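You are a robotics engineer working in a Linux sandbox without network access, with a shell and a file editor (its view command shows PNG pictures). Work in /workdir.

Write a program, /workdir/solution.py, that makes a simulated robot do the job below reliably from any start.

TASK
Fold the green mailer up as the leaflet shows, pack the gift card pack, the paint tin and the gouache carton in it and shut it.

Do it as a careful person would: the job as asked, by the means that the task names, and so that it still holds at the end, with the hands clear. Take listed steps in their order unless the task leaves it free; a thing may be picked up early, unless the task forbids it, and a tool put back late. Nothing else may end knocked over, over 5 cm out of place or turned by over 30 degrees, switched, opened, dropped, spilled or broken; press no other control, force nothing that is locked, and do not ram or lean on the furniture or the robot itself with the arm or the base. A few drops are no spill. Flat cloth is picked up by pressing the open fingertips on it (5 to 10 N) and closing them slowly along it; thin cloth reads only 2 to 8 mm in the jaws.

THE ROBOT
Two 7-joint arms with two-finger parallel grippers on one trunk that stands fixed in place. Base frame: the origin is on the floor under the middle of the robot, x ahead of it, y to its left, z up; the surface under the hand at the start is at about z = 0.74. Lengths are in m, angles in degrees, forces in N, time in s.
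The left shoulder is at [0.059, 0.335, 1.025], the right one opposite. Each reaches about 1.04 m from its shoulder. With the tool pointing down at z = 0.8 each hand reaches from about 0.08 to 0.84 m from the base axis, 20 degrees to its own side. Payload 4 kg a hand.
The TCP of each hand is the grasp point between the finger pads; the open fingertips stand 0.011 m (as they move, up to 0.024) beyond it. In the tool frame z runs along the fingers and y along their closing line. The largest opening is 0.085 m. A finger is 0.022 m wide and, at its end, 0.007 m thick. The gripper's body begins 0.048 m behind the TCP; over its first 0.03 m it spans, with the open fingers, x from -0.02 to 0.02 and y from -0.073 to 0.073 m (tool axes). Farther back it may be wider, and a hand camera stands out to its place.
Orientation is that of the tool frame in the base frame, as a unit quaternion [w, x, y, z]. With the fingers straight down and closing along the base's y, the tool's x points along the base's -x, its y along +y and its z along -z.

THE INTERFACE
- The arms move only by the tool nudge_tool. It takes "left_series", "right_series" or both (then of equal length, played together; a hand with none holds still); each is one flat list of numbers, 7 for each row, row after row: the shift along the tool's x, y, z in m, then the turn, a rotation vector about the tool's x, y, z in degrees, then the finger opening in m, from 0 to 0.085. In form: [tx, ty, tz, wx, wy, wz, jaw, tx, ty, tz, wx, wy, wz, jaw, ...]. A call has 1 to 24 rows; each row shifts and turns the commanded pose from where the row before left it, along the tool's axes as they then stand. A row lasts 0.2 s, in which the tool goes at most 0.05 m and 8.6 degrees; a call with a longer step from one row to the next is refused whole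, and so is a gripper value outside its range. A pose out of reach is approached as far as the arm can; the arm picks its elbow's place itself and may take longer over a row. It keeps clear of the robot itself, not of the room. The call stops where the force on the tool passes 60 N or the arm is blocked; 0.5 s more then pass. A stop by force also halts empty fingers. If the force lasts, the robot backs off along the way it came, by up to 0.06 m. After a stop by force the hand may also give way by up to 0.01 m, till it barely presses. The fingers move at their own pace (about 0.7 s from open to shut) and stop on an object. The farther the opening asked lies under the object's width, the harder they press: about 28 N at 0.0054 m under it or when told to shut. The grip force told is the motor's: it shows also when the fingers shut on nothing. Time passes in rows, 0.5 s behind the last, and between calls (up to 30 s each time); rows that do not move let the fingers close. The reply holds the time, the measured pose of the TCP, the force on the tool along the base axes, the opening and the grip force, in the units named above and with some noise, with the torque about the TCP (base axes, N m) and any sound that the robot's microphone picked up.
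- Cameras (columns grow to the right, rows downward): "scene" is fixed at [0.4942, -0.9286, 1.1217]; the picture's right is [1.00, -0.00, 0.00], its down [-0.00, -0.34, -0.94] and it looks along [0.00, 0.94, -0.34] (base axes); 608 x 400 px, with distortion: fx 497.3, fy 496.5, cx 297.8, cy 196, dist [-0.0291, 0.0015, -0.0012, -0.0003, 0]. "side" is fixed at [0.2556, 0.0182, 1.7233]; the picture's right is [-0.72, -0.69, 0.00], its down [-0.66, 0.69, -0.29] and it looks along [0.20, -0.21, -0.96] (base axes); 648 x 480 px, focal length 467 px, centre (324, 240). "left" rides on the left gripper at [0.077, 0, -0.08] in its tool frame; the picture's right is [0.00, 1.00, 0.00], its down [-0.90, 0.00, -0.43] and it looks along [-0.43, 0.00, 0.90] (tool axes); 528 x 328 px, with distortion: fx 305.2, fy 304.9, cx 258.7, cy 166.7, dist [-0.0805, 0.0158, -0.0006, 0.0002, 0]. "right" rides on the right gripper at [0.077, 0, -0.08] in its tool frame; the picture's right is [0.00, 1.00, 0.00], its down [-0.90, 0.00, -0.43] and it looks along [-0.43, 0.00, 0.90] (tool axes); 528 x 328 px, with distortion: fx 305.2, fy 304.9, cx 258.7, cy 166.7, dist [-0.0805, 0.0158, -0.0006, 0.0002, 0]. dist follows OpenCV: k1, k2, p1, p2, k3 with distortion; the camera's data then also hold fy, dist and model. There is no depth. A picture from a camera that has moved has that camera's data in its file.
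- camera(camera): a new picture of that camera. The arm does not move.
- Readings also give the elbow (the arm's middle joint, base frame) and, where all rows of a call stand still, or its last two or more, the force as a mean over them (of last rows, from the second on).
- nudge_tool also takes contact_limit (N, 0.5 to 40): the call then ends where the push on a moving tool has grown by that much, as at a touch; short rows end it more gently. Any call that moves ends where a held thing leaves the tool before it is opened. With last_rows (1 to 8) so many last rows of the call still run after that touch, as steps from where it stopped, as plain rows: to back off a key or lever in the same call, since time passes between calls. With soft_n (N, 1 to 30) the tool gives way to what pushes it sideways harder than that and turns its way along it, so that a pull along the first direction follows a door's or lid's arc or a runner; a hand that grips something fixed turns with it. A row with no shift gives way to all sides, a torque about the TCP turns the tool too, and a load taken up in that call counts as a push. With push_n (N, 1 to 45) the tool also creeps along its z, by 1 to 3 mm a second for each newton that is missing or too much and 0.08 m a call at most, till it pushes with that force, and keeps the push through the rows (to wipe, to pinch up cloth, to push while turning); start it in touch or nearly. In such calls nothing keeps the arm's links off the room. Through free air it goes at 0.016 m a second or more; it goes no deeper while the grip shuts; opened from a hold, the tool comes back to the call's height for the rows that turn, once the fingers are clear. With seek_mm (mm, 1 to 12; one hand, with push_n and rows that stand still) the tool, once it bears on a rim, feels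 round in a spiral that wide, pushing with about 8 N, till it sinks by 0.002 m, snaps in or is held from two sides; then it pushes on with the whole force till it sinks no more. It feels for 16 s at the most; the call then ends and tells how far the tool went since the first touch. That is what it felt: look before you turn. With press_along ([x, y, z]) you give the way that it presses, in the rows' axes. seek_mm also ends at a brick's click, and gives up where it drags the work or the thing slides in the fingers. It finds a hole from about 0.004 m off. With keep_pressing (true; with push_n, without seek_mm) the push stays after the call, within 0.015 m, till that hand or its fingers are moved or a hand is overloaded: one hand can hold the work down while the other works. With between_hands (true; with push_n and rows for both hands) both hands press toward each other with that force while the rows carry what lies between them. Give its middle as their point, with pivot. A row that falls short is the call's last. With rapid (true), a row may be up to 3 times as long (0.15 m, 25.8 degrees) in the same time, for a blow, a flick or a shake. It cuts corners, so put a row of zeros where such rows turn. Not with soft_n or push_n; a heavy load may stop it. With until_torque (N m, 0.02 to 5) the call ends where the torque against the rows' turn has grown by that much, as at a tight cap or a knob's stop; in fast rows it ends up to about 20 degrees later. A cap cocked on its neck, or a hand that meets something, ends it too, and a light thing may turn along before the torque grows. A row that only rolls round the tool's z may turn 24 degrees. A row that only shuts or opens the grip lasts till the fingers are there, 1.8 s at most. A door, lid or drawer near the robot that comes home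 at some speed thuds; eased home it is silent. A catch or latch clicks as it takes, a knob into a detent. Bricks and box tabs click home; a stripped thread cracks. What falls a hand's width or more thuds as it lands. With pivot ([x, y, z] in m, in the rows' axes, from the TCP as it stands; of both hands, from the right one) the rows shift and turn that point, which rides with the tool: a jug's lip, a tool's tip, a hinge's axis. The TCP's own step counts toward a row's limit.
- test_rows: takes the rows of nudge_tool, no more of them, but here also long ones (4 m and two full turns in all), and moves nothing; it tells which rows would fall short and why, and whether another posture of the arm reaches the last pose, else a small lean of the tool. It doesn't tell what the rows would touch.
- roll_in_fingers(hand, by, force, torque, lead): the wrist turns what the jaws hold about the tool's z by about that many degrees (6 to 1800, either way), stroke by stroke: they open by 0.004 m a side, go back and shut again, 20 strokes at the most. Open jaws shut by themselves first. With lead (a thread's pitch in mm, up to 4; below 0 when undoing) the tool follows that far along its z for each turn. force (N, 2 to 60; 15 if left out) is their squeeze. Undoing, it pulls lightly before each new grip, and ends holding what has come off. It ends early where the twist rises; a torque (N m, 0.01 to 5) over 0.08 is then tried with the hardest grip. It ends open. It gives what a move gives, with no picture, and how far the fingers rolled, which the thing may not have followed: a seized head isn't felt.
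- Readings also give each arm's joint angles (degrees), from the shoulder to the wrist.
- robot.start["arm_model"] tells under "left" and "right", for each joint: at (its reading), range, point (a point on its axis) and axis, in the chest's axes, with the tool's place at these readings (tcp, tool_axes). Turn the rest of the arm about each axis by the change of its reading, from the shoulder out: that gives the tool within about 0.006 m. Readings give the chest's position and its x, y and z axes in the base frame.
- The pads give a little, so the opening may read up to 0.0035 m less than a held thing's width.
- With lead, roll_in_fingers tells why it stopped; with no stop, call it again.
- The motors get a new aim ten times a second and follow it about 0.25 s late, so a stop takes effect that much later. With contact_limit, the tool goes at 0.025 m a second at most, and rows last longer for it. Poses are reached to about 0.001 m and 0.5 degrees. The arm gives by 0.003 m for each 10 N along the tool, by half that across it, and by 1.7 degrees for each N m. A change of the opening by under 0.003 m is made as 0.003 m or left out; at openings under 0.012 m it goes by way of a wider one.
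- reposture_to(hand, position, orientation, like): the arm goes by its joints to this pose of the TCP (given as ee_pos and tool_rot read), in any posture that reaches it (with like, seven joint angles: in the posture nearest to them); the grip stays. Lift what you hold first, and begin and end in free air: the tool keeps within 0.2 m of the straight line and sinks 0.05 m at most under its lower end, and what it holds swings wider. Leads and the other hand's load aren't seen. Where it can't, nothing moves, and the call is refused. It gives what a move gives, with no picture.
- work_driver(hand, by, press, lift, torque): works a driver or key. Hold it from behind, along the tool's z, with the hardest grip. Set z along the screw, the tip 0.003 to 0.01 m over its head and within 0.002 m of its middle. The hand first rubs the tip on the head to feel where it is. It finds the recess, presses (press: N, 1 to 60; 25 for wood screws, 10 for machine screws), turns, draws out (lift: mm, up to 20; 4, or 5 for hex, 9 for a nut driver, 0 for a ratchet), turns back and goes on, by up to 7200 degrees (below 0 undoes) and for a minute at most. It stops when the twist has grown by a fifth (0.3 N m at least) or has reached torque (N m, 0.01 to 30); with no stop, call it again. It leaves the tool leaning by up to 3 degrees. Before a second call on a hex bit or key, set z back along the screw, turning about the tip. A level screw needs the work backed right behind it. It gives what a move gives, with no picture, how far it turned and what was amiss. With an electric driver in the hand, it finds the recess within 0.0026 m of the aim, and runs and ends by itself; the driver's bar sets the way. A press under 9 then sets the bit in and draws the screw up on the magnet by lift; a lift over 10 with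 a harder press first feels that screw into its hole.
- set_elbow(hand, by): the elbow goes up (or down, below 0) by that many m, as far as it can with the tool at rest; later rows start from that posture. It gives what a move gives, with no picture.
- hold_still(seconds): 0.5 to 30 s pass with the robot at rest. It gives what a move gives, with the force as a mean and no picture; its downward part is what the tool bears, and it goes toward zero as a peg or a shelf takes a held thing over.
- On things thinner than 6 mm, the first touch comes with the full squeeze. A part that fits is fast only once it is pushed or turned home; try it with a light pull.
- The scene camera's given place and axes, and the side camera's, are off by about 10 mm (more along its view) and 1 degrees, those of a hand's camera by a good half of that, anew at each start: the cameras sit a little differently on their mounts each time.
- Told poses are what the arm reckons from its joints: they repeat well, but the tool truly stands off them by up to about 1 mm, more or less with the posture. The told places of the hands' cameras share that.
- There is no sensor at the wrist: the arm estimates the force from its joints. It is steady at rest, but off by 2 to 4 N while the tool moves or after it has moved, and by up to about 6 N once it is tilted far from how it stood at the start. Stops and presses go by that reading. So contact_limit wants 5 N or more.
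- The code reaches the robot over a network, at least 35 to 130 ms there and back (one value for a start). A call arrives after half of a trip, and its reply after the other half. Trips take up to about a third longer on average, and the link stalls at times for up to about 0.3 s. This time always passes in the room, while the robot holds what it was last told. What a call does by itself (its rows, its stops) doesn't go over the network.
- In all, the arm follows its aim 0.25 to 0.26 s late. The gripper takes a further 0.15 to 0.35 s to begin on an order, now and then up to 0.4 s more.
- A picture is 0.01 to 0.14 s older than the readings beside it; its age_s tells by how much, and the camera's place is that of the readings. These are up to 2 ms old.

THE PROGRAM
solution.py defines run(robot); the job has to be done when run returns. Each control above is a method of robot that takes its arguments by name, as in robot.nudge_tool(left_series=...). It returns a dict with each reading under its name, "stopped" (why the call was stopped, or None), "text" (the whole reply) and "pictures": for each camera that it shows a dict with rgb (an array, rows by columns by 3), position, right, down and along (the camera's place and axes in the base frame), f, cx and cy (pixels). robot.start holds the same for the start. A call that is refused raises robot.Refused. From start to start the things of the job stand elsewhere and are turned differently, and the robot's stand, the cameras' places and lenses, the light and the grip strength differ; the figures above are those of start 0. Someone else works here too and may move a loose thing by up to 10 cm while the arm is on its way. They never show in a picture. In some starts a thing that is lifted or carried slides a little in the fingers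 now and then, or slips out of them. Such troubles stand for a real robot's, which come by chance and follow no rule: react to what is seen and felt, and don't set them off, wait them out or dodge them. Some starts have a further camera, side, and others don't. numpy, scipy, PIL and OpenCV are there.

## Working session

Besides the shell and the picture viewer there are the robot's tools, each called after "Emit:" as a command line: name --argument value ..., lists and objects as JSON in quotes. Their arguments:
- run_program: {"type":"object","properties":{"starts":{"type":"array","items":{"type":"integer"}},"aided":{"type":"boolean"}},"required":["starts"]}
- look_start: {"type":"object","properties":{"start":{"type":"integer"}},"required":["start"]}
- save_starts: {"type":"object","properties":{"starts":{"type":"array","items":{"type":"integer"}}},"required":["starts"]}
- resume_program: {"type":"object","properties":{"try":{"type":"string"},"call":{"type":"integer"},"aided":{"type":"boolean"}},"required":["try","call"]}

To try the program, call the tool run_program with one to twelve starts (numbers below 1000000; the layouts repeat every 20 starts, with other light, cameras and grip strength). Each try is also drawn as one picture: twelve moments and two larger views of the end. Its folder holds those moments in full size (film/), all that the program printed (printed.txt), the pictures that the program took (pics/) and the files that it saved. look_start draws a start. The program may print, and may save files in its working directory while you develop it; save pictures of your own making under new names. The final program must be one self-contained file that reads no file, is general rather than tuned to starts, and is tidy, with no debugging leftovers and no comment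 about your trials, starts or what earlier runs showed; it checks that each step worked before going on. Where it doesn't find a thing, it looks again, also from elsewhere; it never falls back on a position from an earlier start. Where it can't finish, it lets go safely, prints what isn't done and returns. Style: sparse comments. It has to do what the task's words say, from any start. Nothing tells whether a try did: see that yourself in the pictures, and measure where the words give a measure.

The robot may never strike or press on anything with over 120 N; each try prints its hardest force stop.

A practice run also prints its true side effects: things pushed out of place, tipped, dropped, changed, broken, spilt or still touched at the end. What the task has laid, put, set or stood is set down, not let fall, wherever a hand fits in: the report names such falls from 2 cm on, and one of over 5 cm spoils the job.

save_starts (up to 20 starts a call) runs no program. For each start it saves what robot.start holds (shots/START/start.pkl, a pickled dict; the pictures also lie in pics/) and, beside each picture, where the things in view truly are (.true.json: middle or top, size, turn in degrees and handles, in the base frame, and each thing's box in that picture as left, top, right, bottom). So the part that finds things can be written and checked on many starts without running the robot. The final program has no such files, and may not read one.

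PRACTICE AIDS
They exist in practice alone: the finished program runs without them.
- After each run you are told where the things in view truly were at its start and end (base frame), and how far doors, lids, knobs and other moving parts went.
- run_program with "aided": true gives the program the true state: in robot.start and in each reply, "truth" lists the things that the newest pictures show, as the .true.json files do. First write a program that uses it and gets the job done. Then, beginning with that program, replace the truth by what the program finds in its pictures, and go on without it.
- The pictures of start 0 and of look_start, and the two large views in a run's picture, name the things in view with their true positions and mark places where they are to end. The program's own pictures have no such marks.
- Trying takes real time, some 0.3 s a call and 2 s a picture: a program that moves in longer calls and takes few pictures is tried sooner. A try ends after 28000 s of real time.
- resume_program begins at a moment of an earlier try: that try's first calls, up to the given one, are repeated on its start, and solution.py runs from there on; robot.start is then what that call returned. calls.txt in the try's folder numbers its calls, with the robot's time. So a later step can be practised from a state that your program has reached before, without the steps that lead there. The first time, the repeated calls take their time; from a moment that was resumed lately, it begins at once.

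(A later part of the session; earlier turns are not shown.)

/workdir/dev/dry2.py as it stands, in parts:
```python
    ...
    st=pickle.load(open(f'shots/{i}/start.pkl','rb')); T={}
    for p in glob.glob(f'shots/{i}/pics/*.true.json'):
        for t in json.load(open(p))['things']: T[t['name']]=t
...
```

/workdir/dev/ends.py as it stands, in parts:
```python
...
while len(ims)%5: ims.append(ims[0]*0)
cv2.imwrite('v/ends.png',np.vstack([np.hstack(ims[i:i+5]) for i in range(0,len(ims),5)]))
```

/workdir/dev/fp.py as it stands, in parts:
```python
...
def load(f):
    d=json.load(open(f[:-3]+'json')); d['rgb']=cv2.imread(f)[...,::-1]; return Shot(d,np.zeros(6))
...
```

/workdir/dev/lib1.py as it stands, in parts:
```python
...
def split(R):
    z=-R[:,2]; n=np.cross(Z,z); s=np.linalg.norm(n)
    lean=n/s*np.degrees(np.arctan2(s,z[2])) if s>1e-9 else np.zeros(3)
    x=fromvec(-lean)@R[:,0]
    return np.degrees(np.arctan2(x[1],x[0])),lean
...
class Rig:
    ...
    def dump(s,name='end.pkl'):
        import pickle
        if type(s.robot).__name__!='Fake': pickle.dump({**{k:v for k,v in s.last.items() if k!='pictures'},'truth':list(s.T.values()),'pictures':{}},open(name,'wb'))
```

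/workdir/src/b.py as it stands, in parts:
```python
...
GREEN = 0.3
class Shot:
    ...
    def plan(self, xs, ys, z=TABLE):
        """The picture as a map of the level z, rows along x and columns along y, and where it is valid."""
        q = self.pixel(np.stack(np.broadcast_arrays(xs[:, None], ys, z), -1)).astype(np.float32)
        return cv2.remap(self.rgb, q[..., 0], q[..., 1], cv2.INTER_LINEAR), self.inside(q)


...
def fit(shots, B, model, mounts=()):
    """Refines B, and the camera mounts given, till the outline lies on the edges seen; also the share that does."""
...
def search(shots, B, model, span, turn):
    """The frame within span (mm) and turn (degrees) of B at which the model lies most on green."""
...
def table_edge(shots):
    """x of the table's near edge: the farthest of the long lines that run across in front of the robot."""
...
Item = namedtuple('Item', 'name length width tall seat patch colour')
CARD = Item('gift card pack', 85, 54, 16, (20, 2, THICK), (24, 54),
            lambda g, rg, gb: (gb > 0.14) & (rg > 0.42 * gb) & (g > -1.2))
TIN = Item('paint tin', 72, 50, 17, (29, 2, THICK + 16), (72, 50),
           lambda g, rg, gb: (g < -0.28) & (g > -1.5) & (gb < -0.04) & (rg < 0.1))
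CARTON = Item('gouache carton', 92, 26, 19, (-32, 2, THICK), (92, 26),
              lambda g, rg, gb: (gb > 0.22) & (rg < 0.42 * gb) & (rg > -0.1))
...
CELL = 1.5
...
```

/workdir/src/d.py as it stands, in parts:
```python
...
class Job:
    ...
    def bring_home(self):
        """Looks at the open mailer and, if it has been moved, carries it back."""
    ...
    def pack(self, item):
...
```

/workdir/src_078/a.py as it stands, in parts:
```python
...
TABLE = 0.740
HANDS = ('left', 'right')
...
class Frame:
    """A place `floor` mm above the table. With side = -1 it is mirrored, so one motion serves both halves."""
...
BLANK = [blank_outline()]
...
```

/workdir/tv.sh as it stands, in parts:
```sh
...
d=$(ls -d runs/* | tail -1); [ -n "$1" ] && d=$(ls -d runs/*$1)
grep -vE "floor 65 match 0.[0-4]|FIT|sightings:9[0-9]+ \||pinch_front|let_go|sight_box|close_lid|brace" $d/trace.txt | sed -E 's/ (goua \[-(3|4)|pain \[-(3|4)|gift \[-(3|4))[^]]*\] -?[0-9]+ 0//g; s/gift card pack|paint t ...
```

View /workdir/v/chk265.png

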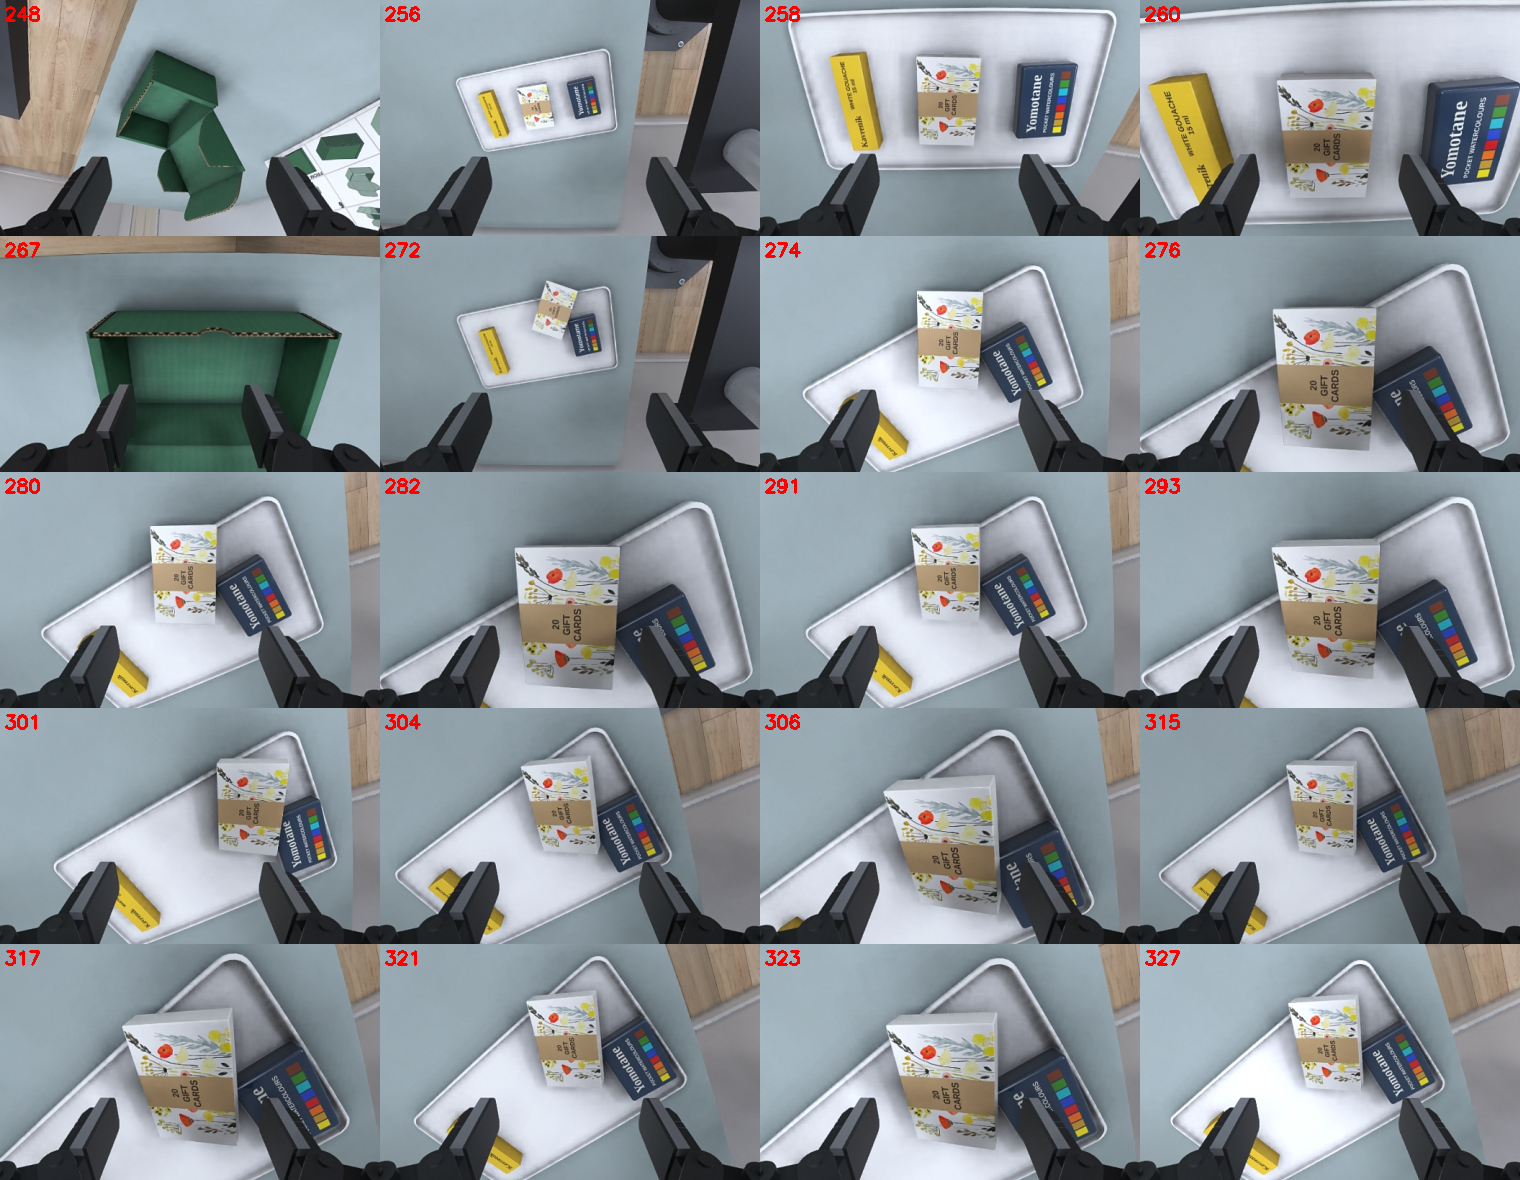

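```bash
cd /workdir && cat dev/fp5.py; python3 dev/fp5.py 095_start167 | sed -n 5,18p; ls dev; cat mk.py; cat src/debug.py
```

```text
import sys; sys.path.insert(0,'dev')
from fp import *
for run in sys.argv[1:]:
    d=glob.glob('runs/*'+run)[0]; fs=sorted(glob.glob(d+'/pics/*_left.png')); print(run)
    for f in [f for f in fs if int(f[-12:-9])>180]:
        s=load(f); c=np.array(s.data['position']); a=np.array(s.data['along']); p=c+a*(c[2]-0.75)/0.9
        if c[1]<-0.1: continue
        out=[]
        for it in (CARD,TIN,CARTON):
            F,m=find_item(s,it,(0.45,p[1]) if c[2]>1.1 else p,230 if c[2]>1.1 else 120,4,0.26)
            out.append(f'{it.name[:4]} {m:.2f}'+(f'@{F.o[0]:.3f},{F.o[1]:.3f},{F.yaw}' if m>0.3 else ''))
        print(' ',f[-12:-9],f'z{c[2]:.2f}',*out)
  260 z0.87 gift 0.91@0.443,0.136,-84 pain 0.84@0.359,0.119,-76 goua 0.63@0.521,0.143,-90
  278 z1.13 gift 0.10 pain 0.96@0.358,0.125,-78 goua 0.90@0.526,0.150,-80
  280 z0.94 gift 0.06 pain 0.53@0.361,0.104,-158 goua 0.70@0.511,0.145,-82
  283 z0.94 gift 0.07 pain 0.92@0.356,0.119,-78 goua 0.73@0.518,0.140,-66
  286 z0.94 gift 0.06 pain 0.89@0.354,0.120,-78 goua 0.68@0.510,0.144,-82
  289 z0.87 gift 0.07 pain 0.58@0.301,0.053,-80 goua 0.04
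  292 z0.94 gift 0.03 pain 0.64@0.350,0.103,-170 goua 0.06
  295 z0.94 gift 0.07 pain 0.92@0.358,0.119,-78 goua 0.77@0.514,0.141,-78
  298 z0.94 gift 0.07 pain 0.60@0.300,0.049,-78 goua 0.66@0.510,0.145,-84
  301 z0.95 gift 0.06 pain 0.92@0.357,0.119,-78 goua 0.77@0.514,0.141,-70
  304 z0.94 gift 0.06 pain 0.59@0.359,0.119,-92 goua 0.69@0.511,0.144,-82
  308 z0.94 gift 0.07 pain 0.91@0.356,0.120,-78 goua 0.72@0.515,0.142,-84
  311 z0.94 gift 0.06 pain 0.91@0.354,0.120,-78 goua 0.70@0.510,0.146,-82
  313 z0.87 gift 0.06 pain 0.74@0.355,0.120,-78 goua 0.05
ang.py
data.py
dry.py
dry2.py
e0.py
e1.py
e10.py
e11.py
e12.py
e13.py
e14.py
e15.py
e16.py
e17.py
e18.py
e2.py
e20.py
e21.py
e3.py
e4.py
e5.py
e6.py
e7.py
e8.py
e9.py
ends.py
f1.py
fp.py
fp2.py
fp3.py
fp4.py
fp5.py
fp6.py
fp7.py
fp8.py
goods.py
home.py
home2.py
home3.py
it.py
jt.py
jumps.py
lib0.py
lib1.py
lid.py
mkdrop.py
mont.py
ob.py
pole.py
post.py
shot.py
t1.py
t2.py
t3.py
t4.py
t5.py
t6.py
vis.py
viz.py
x1.py
x2.py
x3.py
x4.py
x5.py
x6.py
x_post.py
x_wedge.py
#!/usr/bin/env python3
"""mk.py final | mk.py dbg [-x extra.py] [-r rundir time first_step]"""
import sys,pickle,glob,os
a=sys.argv[1:]
src=''.join(open(f'src/{k}.py').read() for k in 'abcd')
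if a[0]!='final':
    dbg=open('src/debug.py').read()
    if '-x' in a: dbg=dbg.replace('#EXTRA',open(a[a.index('-x')+1]).read())
    if '-r' in a:
        run,t,first=a[a.index('-r')+1:][:3]; d=glob.glob(f'runs/*{run}')[0]; t=float(t)
        calls=[l.split() for l in open(d+'/calls.txt')]
        c=min([c for c in calls if c[3]=='nudge_tool'],key=lambda c:abs(float(c[1])-t)); print('try',os.path.basename(d),'call',c[0],c[1])
        L=pickle.load(open(d+'/log.pkl','rb')); k=min(L,key=lambda k:abs(k-float(c[1]))); assert abs(k-float(c[1]))<0.5,k
        import re
        names=re.findall(r'job\.(\w+)\)',src[src.index('def run('):src.index('for i, (_, step)')])
        dbg=dbg.replace('RESUME = None','RESUME = '+repr(L[k]['state'])).replace('SKIP = ()','SKIP = '+repr(names[:names.index(first)]))
        pickle.dump(L[k]['start'],open('v/resume.pkl','wb'))
    src+=dbg
open('solution.py','w').write(src)


# ======== development trace (not part of the final program)
import sys as _sys, re as _re, pickle as _pickle, copy as _copy
np.set_printoptions(suppress=True, linewidth=200)
RESUME = None
class _D:
    job = None; T = {}; fresh = {}; n = 0; log = {}; dry = False; tol = 4
def _p(o, loud=False):
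    o = _re.sub(r'\[ ', '[', _re.sub(' +', ' ', o))
    if _D.dry or loud: print(o)
    if not _D.dry:
        with open('trace.txt', 'a') as f: f.write(o + '\n')
def _where():
    f = _sys._getframe(1); out = []
    while f:
        if isinstance(f.f_locals.get('self'), Job) and not f.f_code.co_name.startswith(('_', '<', 'unmoved', 'box_at', 'watch', 'spot')) and f.f_code.co_name != 'bring': out.append(f'{f.f_code.co_name}:{f.f_lineno}')
        f = f.f_back
    return out[0] if out else ''
def _truth():
    m = _D.T.get('green mailer'); B = _D.job.B
    if not m or B is None: return ''
    e = B.local(np.array(m['centre']))
    o = f"| box {e[0]:.0f},{e[1]:.0f},{wrap(m['yaw']-B.yaw):.0f}" + (f" tilt {m['tilt']}" if m.get('tilt') else '') + ' '
    return o + ' '.join(''.join(w[0] for w in k.split()) + f"={t['now']:.0f}" for k, t in sorted(_D.fresh.items()) if 'now' in t and abs(t['now']) > 1.5 and not (abs(t['now']-90) < _D.tol and ('wall' in k or 'ear' in k)))
def _goods():
    B = _D.job.B
    return ' '.join(f"{it.name[:4]} {np.round(B.local(np.array(t['centre']))).astype(int)} {wrap(t['yaw']-B.yaw):.0f} {t.get('tilt')}" for it in (CARD,TIN,CARTON) for t in [_D.T.get(it.name)] if t)
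class _Spy:
    def __init__(s, robot): s.r = robot; s.start = robot.start; s.Refused = robot.Refused; s.take(robot.start); _D.dry = type(robot).__name__ == 'Fake'
    def take(s, r):
        if r.get('truth'):
            _D.fresh = {t['name'].replace('green mailer ', ''): t for t in r['truth']}; _D.T.update(_D.fresh)
        return r
    def __getattr__(s, k):
        def call(**kw):
            _D.n += 1; r = s.take(getattr(s.r, k)(**kw))
            if k == 'nudge_tool':
                notes = [l[:150] for l in r['text'].split('\n') if not _re.match(r'(left_|right_|time|chest|stops so far|(left|right) joints allow)', l) and 'as was asked' not in l]
                if notes: _p(f'   NOTE {_D.n} {notes}')
            return r
        return call
def _keep():
    j = _D.job; g = j.rig
    if _D.dry: return
    st = dict(cmd={h: (p.tolist(), R.tolist(), float(w)) for h, (p, R, w) in g.cmd.items()}, aim={h: (p.tolist(), R.tolist(), float(w)) for h, (p, R, w) in g.aim.items()},
              steady=list(g.steady), mounts={h: m.tolist() for h, m in g.mounts.items()}, B=j.B and [float(x) for x in (*j.B.o[:2], j.B.yaw)], edge=j.edge and float(j.edge))
    _D.log[round(g.last['time'], 1)] = dict(state=st, start={**{k: v for k, v in g.last.items() if k != 'pictures'}, 'truth': list(_D.T.values()), 'pictures': {}})
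    if _D.n % 10 == 0 or _D.n < 0: _dump()
def _dump():
    if not _D.dry: _pickle.dump(_D.log, open('log.pkl', 'wb'))
_go = Rig.go
def _spy_go(self, *a, **kw):
    r = _go(self, *a, **kw); B = _D.job.B or Frame(0, 0, 0)
    o = f"[{_D.n}] t={self.last['time']:.1f} {_where()}"
    for h in HANDS:
        if h in kw or h in self.steady:
            p, R, w = self.pose(h); F = self.force(h) @ B.R; e = (p - self.aim[h].p) @ B.R * 1000
            o += f" | {h[0]}" + (f" {np.round(B.local(p + R[:, 2] * tip_reach(w))).astype(int)}" if h in kw else '') + (f" e={np.round(e).astype(int)}" if np.abs(e).max() > 2.5 else '') + (f" F={np.round(F).astype(int)}" if np.abs(F).max() > 4.5 else '') + (f" T={np.round(np.array(self.last[h + '_ft_torque']) @ R, 2)}" if r and 'grasp' in o else '') + f" w={w*1000:.1f}"
    if self.last['left_elbow'][1] > 0.42: o += f" ELBOW {self.last['left_elbow'][1]:.2f}"
    _p(o + ' ' + (_goods() if any(k in o for k in ('approach', 'drag', 'pick', 'bring_over', 'pack', 'grasp', 'set_down', 'look_in', 'reseat')) else _truth())); _keep()
    return r
Rig.go = _spy_go
_fit = fit
def fit(shots, B, model, mounts=()):
    F, q = _fit(shots, B, model, mounts); m = _D.T.get('green mailer')
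    _p(f"   FIT {_where()} share {q:.2f} shift {np.round(B.local(F.o)[:2], 1)} {wrap(F.yaw-B.yaw):.1f}" + (f" truth-fit {np.round(F.local(np.array(m['centre']))[:2], 1)} {wrap(m['yaw']-F.yaw):.1f}" if m else '') + (f" {np.round(mounts, 1).tolist()}" if len(mounts) else ''))
    return F, q
_find = find_item
def find_item(shot, item, *a):
    F, q = _find(shot, item, *a); t = _D.T.get(item.name)
    _p(f"   ITEM {_where()} {item.name} floor {F.floor} match {q:.2f} at {np.round(F.o[:2], 3)} {F.yaw}" + (f" truth-fit {np.round(F.local(np.array(t['centre'])), 1)} {wrap(2*(t['yaw']-F.yaw))/2:.0f} tilt {t.get('tilt')}" if t else ''))
    return F, q
_best = best_angle
def best_angle(*a):
    r = _best(*a); _p(f"   ANGLE {_where()} {r}"); return r
_close = Job.close_lid
def _spy_close(self):
    r = _close(self); _p(f"   PROUD {r:.1f}"); return r
Job.close_lid = _spy_close
_init = Job.__init__
def _spy_init(self, robot):
    _init(self, robot); _D.job = self; g = self.rig
    if RESUME:
        for k in ('cmd', 'aim'):
            for h, (p, R, w) in RESUME[k].items(): getattr(g, k)[h] = Pose(np.array(p), np.array(R), w)
        g.steady = set(RESUME['steady']); self.edge = RESUME['edge']; self.B = Frame(*RESUME['B']); self.clutter = np.array([[0.9, 0.9, TABLE]])
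        for h in HANDS: g.mounts[h][:] = RESUME['mounts'][h]
Job.__init__ = _spy_init
SKIP = ()
for _k in SKIP: setattr(Job, _k, lambda self: None)
#EXTRA
_run = run
def run(robot):
    try: _run(_Spy(robot))
    finally:
        _dump()
        if _D.job.B is not None: _p('END ' + _truth() + ' ' + _goods(), True)
```

```bash
cd /workdir && python3 - <<'E'
import cv2,numpy as np,glob
fs=sorted(glob.glob('runs/095_start167/pics/*_left.png'))
fs=fs[-19:-7]
ims=[]
for f in fs:
    im=cv2.resize(cv2.imread(f),None,fx=0.6,fy=0.6,interpolation=cv2.INTER_AREA); cv2.putText(im,f.split('/')[-1][:3],(4,20),0,0.6,(0,0,255),2); ims.append(im)
top=np.vstack([np.hstack(ims[i:i+4]) for i in range(0,len(ims),4)])
e=cv2.imread('v/ends.png'); e=cv2.resize(e,(top.shape[1],int(e.shape[0]*top.shape[1]/e.shape[1])),interpolation=cv2.INTER_AREA)
cv2.imwrite('v/chk167.png',np.vstack([top,e]))
E
```

```text
(no output)
```

View /workdir/v/chk167.png

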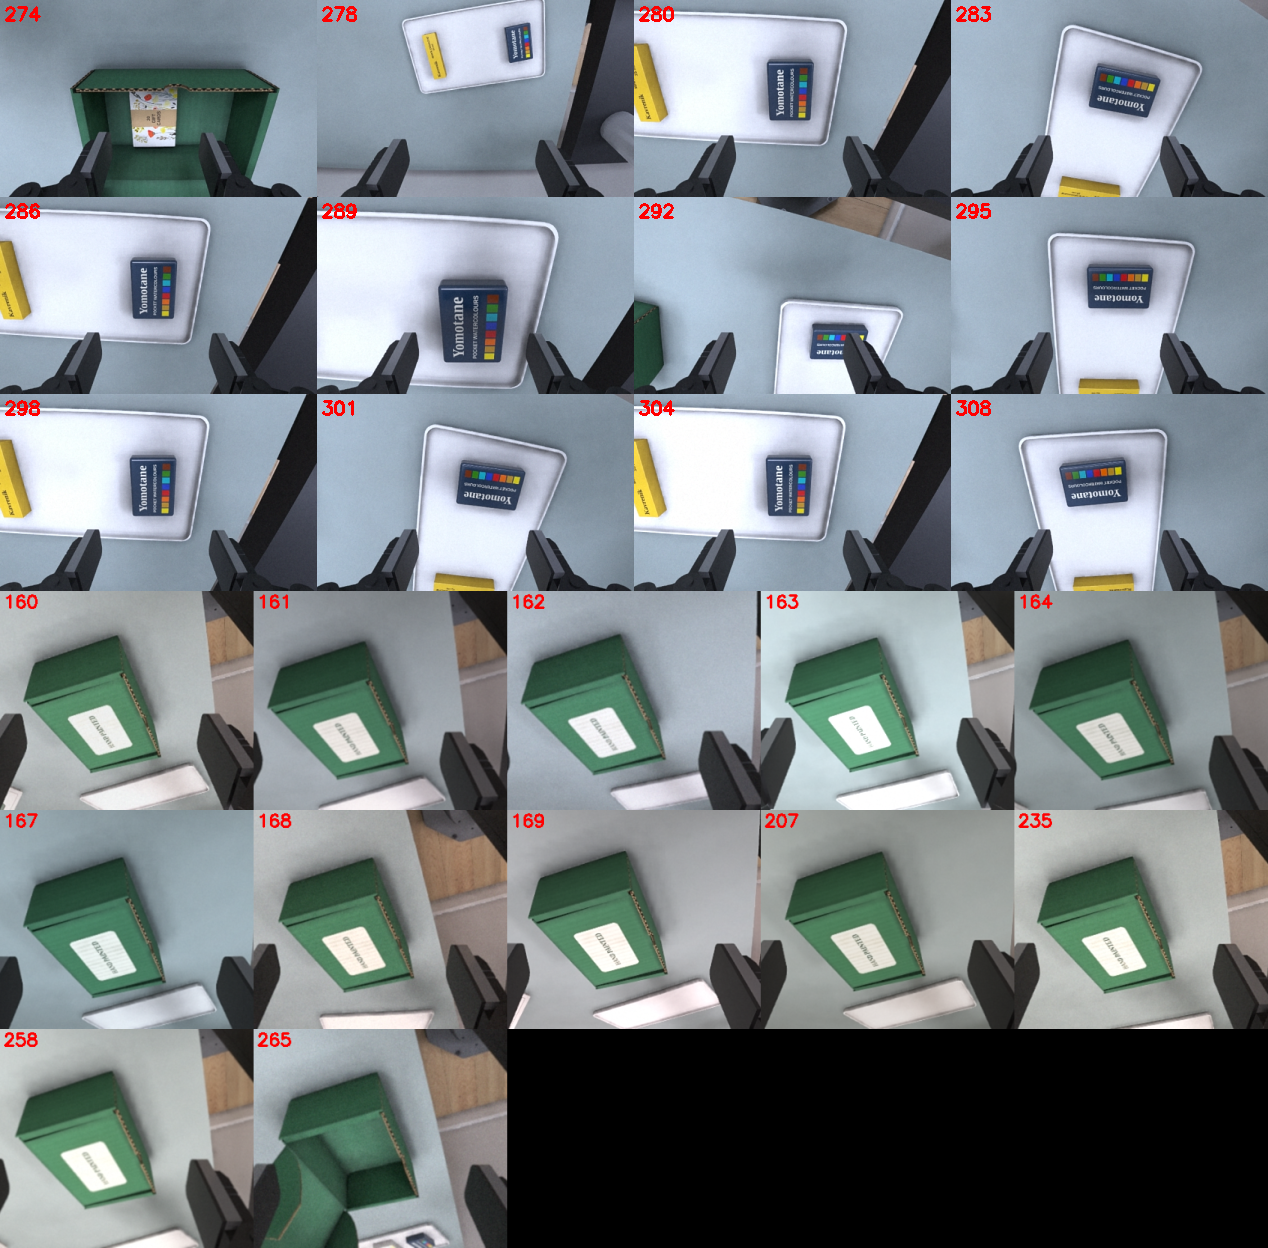

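```bash
cd /workdir && cat dev/fp.py | head -30; python3 - <<'E'
import sys; sys.path.insert(0,'dev')
from fp import *
ims=[]
for f,near in (('runs/095_start167/pics/280_left.png',(0.355,0.12)),('runs/095_start167/pics/289_left.png',(0.355,0.12)),('runs/095_start167/pics/286_left.png',(0.355,0.12)),('runs/094_start152/pics/266_left.png',(0.322,0.18))):
    shot=load(f); item=TIN; span=120
    xs, ys = [c + np.arange(-span - 60, span + 60, CELL) / 1000 for c in near[:2]]
    im, ok = shot.plan(xs, ys, TABLE + (4 + 0.9 * item.tall) / 1000)
    plain = shot.rgb[(shot.green < GREEN / 2) & (shot.rgb.min(2) >= 0.7 * shot.rgb.max(2))]
    white = np.percentile(plain, 85, axis=0) + 1
    r, g, b = np.moveaxis(np.log(cv2.GaussianBlur(im, (0, 0), 0.8) / white + 0.03), 2, 0)
    m=item.colour(g,r-g,g-b)&ok
    c=slice(110,130)
    print(f[-22:],white,'tin',[np.round(np.percentile(x[c,c],(10,50,90)),2) for x in (g,r-g,g-b)],'table',[np.round(np.percentile(x[100:140,50:70],(10,50,90)),2) for x in (g,r-g,g-b)])
    ims.append(np.vstack([im[...,::-1],np.dstack([m*255]*3)]).astype(np.uint8))
cv2.imwrite('v/m.png',np.hstack(ims))
E
```

```text
import sys,glob,json,cv2,numpy as np,time
ns={}; exec(open('src/a.py').read()+open('src/b.py').read(),ns); globals().update(ns)
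def load(f):
    d=json.load(open(f[:-3]+'json')); d['rgb']=cv2.imread(f)[...,::-1]; return Shot(d,np.zeros(6))
if __name__=='__main__':
  for run in sys.argv[1:]:
    d=glob.glob('runs/*'+run)[0]; fs=sorted(glob.glob(d+'/pics/*_left.png')); rs=sorted(glob.glob(d+'/pics/*_right.png'))
    edge=table_edge([load(f) for f in fs[1:4]+rs[1:4]]); print(run,'edge',edge)
    for f in fs[1:4]+[f for f in fs if int(f[-12:-9])>200]:
        s=load(f); c=np.array(s.data['position'])
        if c[2]<1.1: continue
        out=[]
        for it in (CARD,TIN,CARTON):
            F,m=find_item(s,it,(0.45,c[1]+0.077*np.sign(round(s.data['along'][1],1))),230,4,edge); out.append(f'{it.name[:4]} {m:.2f} {np.round(F.o[:2],2)}')
        print('  ',f[-12:-9],np.round(c[:2],2),*out)
t167/pics/280_left.png [235. 243. 255.] tin [array([-1.3 , -0.99, -0.44]), array([-0.41, -0.11,  0.02]), array([-0.31, -0.17, -0.04])] table [array([-3.51, -0.54, -0.37]), array([-0.07, -0.05,  0.  ]), array([-0.05, -0.04,  0.  ])]
t167/pics/289_left.png [237. 245. 255.] tin [array([-1.44, -1.2 , -0.73]), array([-0.24, -0.08,  0.02]), array([-0.25, -0.15, -0.05])] table [array([-3.51, -1.43, -0.37]), array([-0.07, -0.02,  0.  ]), array([-0.06, -0.04,  0.  ])]
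t167/pics/286_left.png [228. 235. 253.] tin [array([-1.31, -1.02, -0.47]), array([-0.41, -0.12, -0.01]), array([-0.3 , -0.15, -0.03])] table [array([-3.51, -0.51, -0.36]), array([-0.07, -0.06,  0.  ]), array([-0.02, -0.01,  0.  ])]
t152/pics/266_left.png [241. 248. 254.] tin [array([-1.28, -1.  , -0.46]), array([-0.22, -0.09,  0.21]), array([-0.27, -0.15, -0.03])] table [array([-3.51, -1.43, -0.17]), array([-0.08, -0.  ,  0.  ]), array([-0.04, -0.01,  0.  ])]
```

View /workdir/v/m.png

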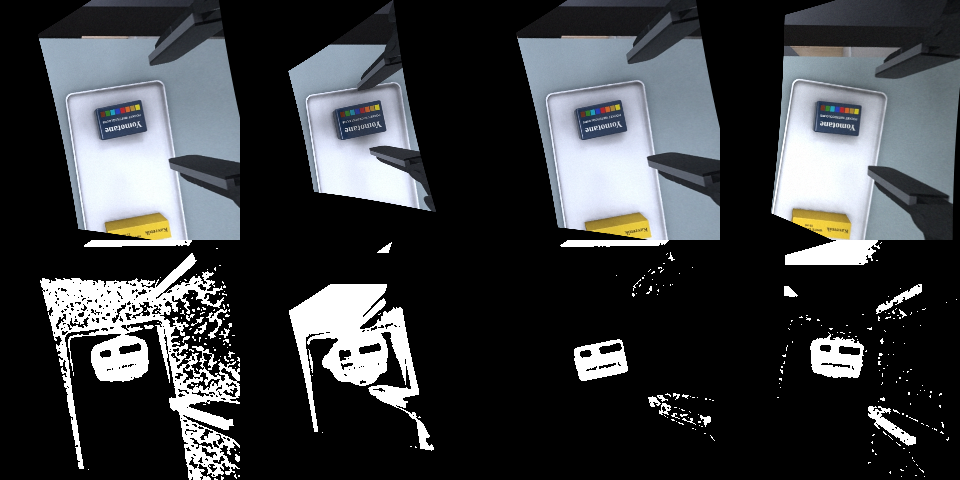

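```bash
cd /workdir && nproc && cat > dev/fp9.py <<'E'
import sys,glob,json,cv2,numpy as np,pickle,re,os
from multiprocessing import Pool
cv2.setNumThreads(1)
base=open('src/a.py').read()+open('src/b.py').read()
W="    white = np.percentile(plain, 85, axis=0) + 1\n"
V={'old':base}
V['unclip']=base.replace(W,W+"    tint = np.percentile(plain[plain.max(1) < 250], 85, axis=0) + 1\n    white0=white; white = tint * white[1] / tint[1]\n")
V['tin07']=base.replace("(g < -0.28) & (g > -1.5) & (gb < -0.04)","(g < -0.28) & (g > -1.5) & (gb < -0.07)")
V['tinsl']=base.replace("(g < -0.28) & (g > -1.5) & (gb < -0.04)","(g < -0.28) & (g > -1.5) & (gb < -0.04) & (g + 4 * gb < -0.9)")
V['both']=V['unclip'].replace("(g < -0.28) & (g > -1.5) & (gb < -0.04)","(g < -0.28) & (g > -1.5) & (gb < -0.04) & (g + 4 * gb < -0.9)")
NS={}
for k,s in V.items(): NS[k]={}; exec(s,NS[k])
truth={}
for d in glob.glob('shots/2??'):
    for f in glob.glob(d+'/pics/*.true.json'):
        t=json.load(open(f)); t=t if isinstance(t,list) else t.get('things',t)
        for x in t:
            if x['name'] in ('gift card pack','paint tin','gouache carton'): truth[int(d[6:])%20,x['name']]=(x['centre'],x['yaw'])
def work(d):
    L=int(re.search(r'start(\d+)',d).group(1))%20; out=[]; k=-1
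    fs=[f for f in sorted(glob.glob(d+'/pics/*_left.png')) if int(f[-12:-9])>180]
    for f in fs:
        j=json.load(open(f[:-3]+'json')); j['rgb']=cv2.imread(f)[...,::-1]; c=np.array(j['position'])
        if c[1]<-0.1 or 0.97<c[2]<1.1: continue
        if c[2]>1.1: k+=1
        if not 0<=k<3: continue
        name=('CARD','TIN','CARTON')[k]; row={}
        for v,ns in NS.items():
            if v.startswith('tin') and k!=1: continue
            it=ns[name]; p,yaw=truth[L,it.name]
            F,m=ns['find_item'](ns['Shot'](j,np.zeros(6)),it,(0.45,0.15) if c[2]>1.1 else p,230 if c[2]>1.1 else 120,4,0.26)
            row[v]=(m,1000*np.hypot(*(F.o[:2]-p[:2])),abs((F.yaw-yaw+90)%180-90))
        out.append((f,name,row))
    return out
if __name__=='__main__':
    ds=[d for d in sorted(glob.glob('runs/*')) if d[5:8]>='067' and len(glob.glob(d+'/pics/*_left.png'))>14 and not os.path.exists(d+'/trace.txt')]
    R=[r for o in Pool().map(work,ds) for r in o]; pickle.dump(R,open('v/fp9.pkl','wb')); print(len(ds),len(R))
    for name in ('CARD','TIN','CARTON'):
        rows=[(f,r) for f,n,r in R if n==name and any(x[1]<13 and x[2]<10 for x in r.values())]
        for v in V:
            a=np.array([r[v] for f,r in rows if v in r])
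            if len(a): print(name,v,len(a),'bad',int(((a[:,0]<0.5)|(a[:,1]>13)|(a[:,2]>8)).sum()),'score',np.round(np.percentile(a[:,0],(0,2,10,50)),2),'mm',np.round(np.percentile(a[:,1],(50,95)),1))
E
time timeout 560 python3 dev/fp9.py
```

```text
2
77 752
CARD old 226 bad 1 score [0.75 0.78 0.82 0.89] mm [ 4.6 10.1]
CARD unclip 226 bad 0 score [0.75 0.78 0.82 0.88] mm [ 4.5 10.1]
CARD both 226 bad 0 score [0.75 0.78 0.82 0.88] mm [ 4.5 10.1]
TIN old 245 bad 10 score [0.06 0.52 0.72 0.84] mm [ 4.7 12. ]
TIN unclip 245 bad 4 score [0.06 0.63 0.73 0.87] mm [ 4.7 11.4]
TIN tin07 245 bad 7 score [0.01 0.52 0.72 0.82] mm [ 4.7 10.6]
TIN tinsl 245 bad 4 score [0.06 0.59 0.74 0.83] mm [ 4.7 11.4]
TIN both 245 bad 4 score [0.06 0.59 0.74 0.83] mm [ 4.7 11.4]
CARTON old 211 bad 0 score [0.64 0.68 0.73 0.86] mm [ 4.7 10.2]
CARTON unclip 211 bad 0 score [0.64 0.68 0.74 0.86] mm [ 4.7 10.2]
CARTON both 211 bad 0 score [0.64 0.68 0.74 0.86] mm [ 4.7 10.2]
real	8m26.985s
user	16m2.860s
sys	0m16.101s
```

```bash
cd /workdir && python3 - <<'E'
import pickle,numpy as np
R=pickle.load(open('v/fp9.pkl','rb'))
for f,n,r in R:
    good=any(x[1]<13 and x[2]<10 for x in r.values())
    if good and any(x[0]<0.6 or x[1]>13 or x[2]>8 for k,x in r.items() if k in('unclip','both')): print(f[5:17],f[-12:-9],n,{k:np.round(x,2).tolist() for k,x in r.items() if k in('old','unclip','both')})
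print('elsewhere')
for f,n,r in R:
    if not any(x[1]<13 and x[2]<10 for x in r.values()) and abs(r['old'][0]-r['unclip'][0])>0.06: print(f[5:17],f[-12:-9],n,{k:np.round(x,2).tolist() for k,x in r.items() if k in('old','unclip','both')})
E
```

```text
068_start108 277 TIN {'old': [0.8, 13.73, 0.0], 'unclip': [0.8, 13.73, 0.0], 'both': [0.82, 12.5, 0.0]}
069_start118 284 TIN {'old': [0.64, 10.61, 1.0], 'unclip': [0.64, 10.61, 1.0], 'both': [0.53, 10.61, 1.0]}
069_start118 293 TIN {'old': [0.06, 12.82, 9.0], 'unclip': [0.06, 12.82, 9.0], 'both': [0.06, 12.82, 9.0]}
079_start123 268 TIN {'old': [0.58, 4.24, 2.0], 'unclip': [0.58, 4.24, 2.0], 'both': [0.6, 4.24, 2.0]}
094_start150 281 TIN {'old': [0.74, 15.0, 0.0], 'unclip': [0.74, 15.0, 0.0], 'both': [0.78, 13.5, 0.0]}
095_start265 276 TIN {'old': [0.52, 12.0, 2.0], 'unclip': [0.52, 12.0, 2.0], 'both': [0.5, 12.0, 2.0]}
095_start265 282 TIN {'old': [0.48, 12.0, 2.0], 'unclip': [0.48, 12.0, 2.0], 'both': [0.47, 12.09, 2.0]}
095_start265 293 TIN {'old': [0.51, 12.0, 2.0], 'unclip': [0.57, 10.5, 2.0], 'both': [0.5, 12.0, 2.0]}
elsewhere
```

```bash
cd /workdir && cp -r src src_094 && python3 - <<'E'
s=open('src/b.py').read()
s=s.replace("    white = np.percentile(plain, 85, axis=0) + 1\n","    bright, unclipped = [np.percentile(p, 85, axis=0) + 1 for p in (plain, plain[plain.max(1) < 250])]\n    white = unclipped * bright[1] / unclipped[1]\n")
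open('src/b.py','w').write(s)
E
cat dev/mkdrop.py | head -40; awk '$4=="camera"{printf "%s ",$1}' runs/095_start265/calls.txt | tail -c 170; echo
cat > dev/state.py <<'E'
import sys; sys.path.insert(0,'dev')
from fp import *
d=glob.glob('runs/*'+sys.argv[1])[0]; M={h:np.zeros(6) for h in HANDS}; shots=[]
L,R=[sorted(f for f in glob.glob(d+f'/pics/*_{h}.png') if not f.split('/')[-1].startswith('000'))[:3] for h in HANDS]
for l,r in zip(L,R):
    for h,f in zip(HANDS,(l,r)):
        s=load(f); s.mount=M[h]; shots.append(s)
B,q=fit(shots,search(shots[1::2],Frame(0.45,-0.15,0),BLANK,200,180),BLANK,list(M.values()))
print("RESUME = "+repr(dict(cmd={},aim={},steady=[],edge=float(table_edge(shots)),B=[0.42,-0.21,-90],mounts={h:np.round(m,2).tolist() for h,m in M.items()})))
print("for _k in ('survey','raise_front','raise_back','right_side','left_side','lid_parts'): setattr(Job, _k, lambda self: None)")
E
python3 dev/state.py 095_start265 | tee dev/s265.py
```

```text
#!/usr/bin/env python3
"""mkdrop.py "{'gift':[u,...],...}" : drop each item at those u on the crossing"""
import sys
open('dev/x5.py','w').write('''_DROPS=%s
_bo=Job.bring_over
def _bring_over(self):
    g=self.rig; it=self.load; todo=_DROPS.get(it.name[:4])
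    if todo:
        at=todo.pop(0); front=20-it.length/2; past=it.width/2-62
        way=[drawn(g.cmd['left'],35)]+[self.over(it,*p) for p in ((-190,-45,45),(-165,front,80))]
        way+=[self.over(it,at,np.interp(at,[past,past+10],[front,2]),80)]
        if at>past: way.insert(-1,self.over(it,past,front,80))
        g.go(left=way); g.go(left=[jawed(g.cmd['left'],it.width+10)]*3); _p('DROP %%s %%s '%%(it.name,at)+_goods(),True)
        return self.bring(jawed(g.cmd['left'],it.width-4),jawed(g.cmd['left'],it.width-4))
    return _bo(self)
Job.bring_over=_bring_over
'''%sys.argv[1])
13 15 16 18 19 26 27 29 30 36 37 40 41 69 208 210 211 213 217 219 221 228 232 234 236 240 242 250 252 260 263 265 273 275 279 281 285 287 291 293 297 299 303 305 309 311 
RESUME = {'cmd': {}, 'aim': {}, 'steady': [], 'edge': 0.315083230510357, 'B': [0.42, -0.21, -90], 'mounts': {'left': [-1.38, 3.71, -3.08, 0.11, 0.11, 0.01], 'right': [-1.44, 2.12, 3.78, 0.34, 0.24, 0.15]}}
for _k in ('survey','raise_front','raise_back','right_side','left_side','lid_parts'): setattr(Job, _k, lambda self: None)
```

```bash
cd /workdir && cat dev/s265.py > dev/x265.py && cat >> dev/x265.py <<'E'
def _only(self):
    self.bring_home(); self.pack(CARD)
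Job.pack_all=_only; Job.shut=lambda self: None
E
./mk.py dbg -x dev/x265.py
```

```text
(no output)
```

Emit:
resume_program --try "095_start265" --call 231 --aided true

```text
start 265: the program ran to its end; ended at 549 s after 62 calls; force stops 0; side effects: none; picture: runs/096_start265/film.png
truly, at the start (base frame, m): green mailer middle [0.522, -0.192, 0.741], turned -134.0 degrees; gift card pack middle [0.507, 0.229, 0.752], turned -81.0 degrees; green mailer inside top [0.525, -0.194, 0.743], turned -134.0 degrees; paint tin middle [0.418, 0.212, 0.752], turned -76.0 degrees; gouache carton middle [0.588, 0.245, 0.753], turned -77.0 degrees; goods tray middle [0.502, 0.228, 0.745], turned -79.0 degrees; green mailer right outer wall middle [0.44, -0.278, 0.741], turned to -0.0 degrees (shut 90.0, open 0.0); green mailer back wall middle [0.585, -0.251, 0.741], turned to -0.0 degrees (shut 90.0, open 0.0); green mailer front wall middle [0.461, -0.133, 0.741], turned to 0.0 degrees (shut 90.0, open 0.0); green mailer right back ear middle [0.508, -0.328, 0.741], turned to 0.0 degrees (shut 90.0, open 0.0); green mailer right front ear middle [0.387, -0.212, 0.741], turned to -0.0 degrees (shut 90.0, open 0.0); green mailer right wall top middle [0.416, -0.304, 0.741], turned to 0.0 degrees (shut 90.0, open 0.0); green mailer right inner wall middle [0.392, -0.329, 0.741], turned to 0.0 degrees (shut 90.0, open 0.0); green mailer left outer wall middle [0.605, -0.105, 0.741], turned to -0.0 degrees (shut 90.0, open 0.0); green mailer left back ear middle [0.658, -0.171, 0.741], turned to 0.0 degrees (shut 90.0, open 0.0); green mailer left front ear middle [0.536, -0.055, 0.741], turned to -0.0 degrees (shut 90.0, open 0.0)
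truly, at the end (base frame, m): green mailer middle [0.421, -0.213, 0.741], turned -90.0 degrees; gift card pack middle [0.418, -0.23, 0.751], turned -180.0 degrees; green mailer inside top [0.425, -0.213, 0.743], turned -90.0 degrees; paint tin middle [0.415, 0.215, 0.752], turned -77.0 degrees; gouache carton middle [0.585, 0.246, 0.753], turned -77.0 degrees; green mailer left wall top middle [0.421, -0.128, 0.805], turned to 87.8 degrees (shut 90.0, open 0.0); green mailer left front ear middle [0.391, -0.128, 0.772], turned to 89.5 degrees (shut 90.0, open 0.0); green mailer left outer wall middle [0.421, -0.124, 0.773], turned to 89.6 degrees (shut 90.0, open 0.0); green mailer right wall top middle [0.42, -0.298, 0.804], turned to 91.9 degrees (shut 90.0, open 0.0); green mailer left inner wall middle [0.421, -0.132, 0.774], turned to 91.5 degrees (shut 90.0, open 0.0); green mailer right lid wing middle [0.48, -0.287, 0.862], turned to 97.9 degrees (shut 90.0, open 0.0); green mailer left lid wing middle [0.48, -0.138, 0.862], turned to 95.9 degrees (shut 90.0, open 0.0); green mailer left back ear middle [0.451, -0.128, 0.771], turned to 89.5 degrees (shut 90.0, open 0.0); green mailer right front ear middle [0.39, -0.298, 0.772], turned to 89.5 degrees (shut 90.0, open 0.0); green mailer right outer wall middle [0.42, -0.301, 0.773], turned to 89.6 degrees (shut 90.0, open 0.0); green mailer right inner wall middle [0.42, -0.294, 0.773], turned to 87.5 degrees (shut 90.0, open 0.0)
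truly, parts that move: green mailer right outer wall turns from 90 (shut) to 0 (open) degrees: -0 at the start, -0 to 90.4 on the way, 89.6 at the end; green mailer back wall turns from 90 (shut) to 0 (open) degrees: -0 at the start, -0 to 162.2 on the way, 90.4 at the end; green mailer front wall turns from 90 (shut) to 0 (open) degrees: 0 at the start, 0 to 104.7 on the way, 90 at the end; green mailer right back ear turns from 90 (shut) to 0 (open) degrees: 0 at the start, -77.4 to 155.6 on the way, 89.5 at the end; green mailer right front ear turns from 90 (shut) to 0 (open) degrees: -0 at the start, -0 to 154.6 on the way, 89.5 at the end; green mailer right wall top turns from 90 (shut) to 0 (open) degrees: 0 at the start, 0 to 99.1 on the way, 91.9 at the end; green mailer right inner wall turns from 90 (shut) to 0 (open) degrees: 0 at the start, 0 to 110.2 on the way, 87.5 at the end; green mailer left outer wall turns from 90 (shut) to 0 (open) degrees: -0 at the start, -0 to 90.4 on the way, 89.6 at the end
The mailer is folded, packed and shut.
END | box 3,1,0 llw=96 rlw=98 gift [20 -2 11] -90 0 pain [-425 -5 12] 13 0 goua [-456 165 13] 13 0
```

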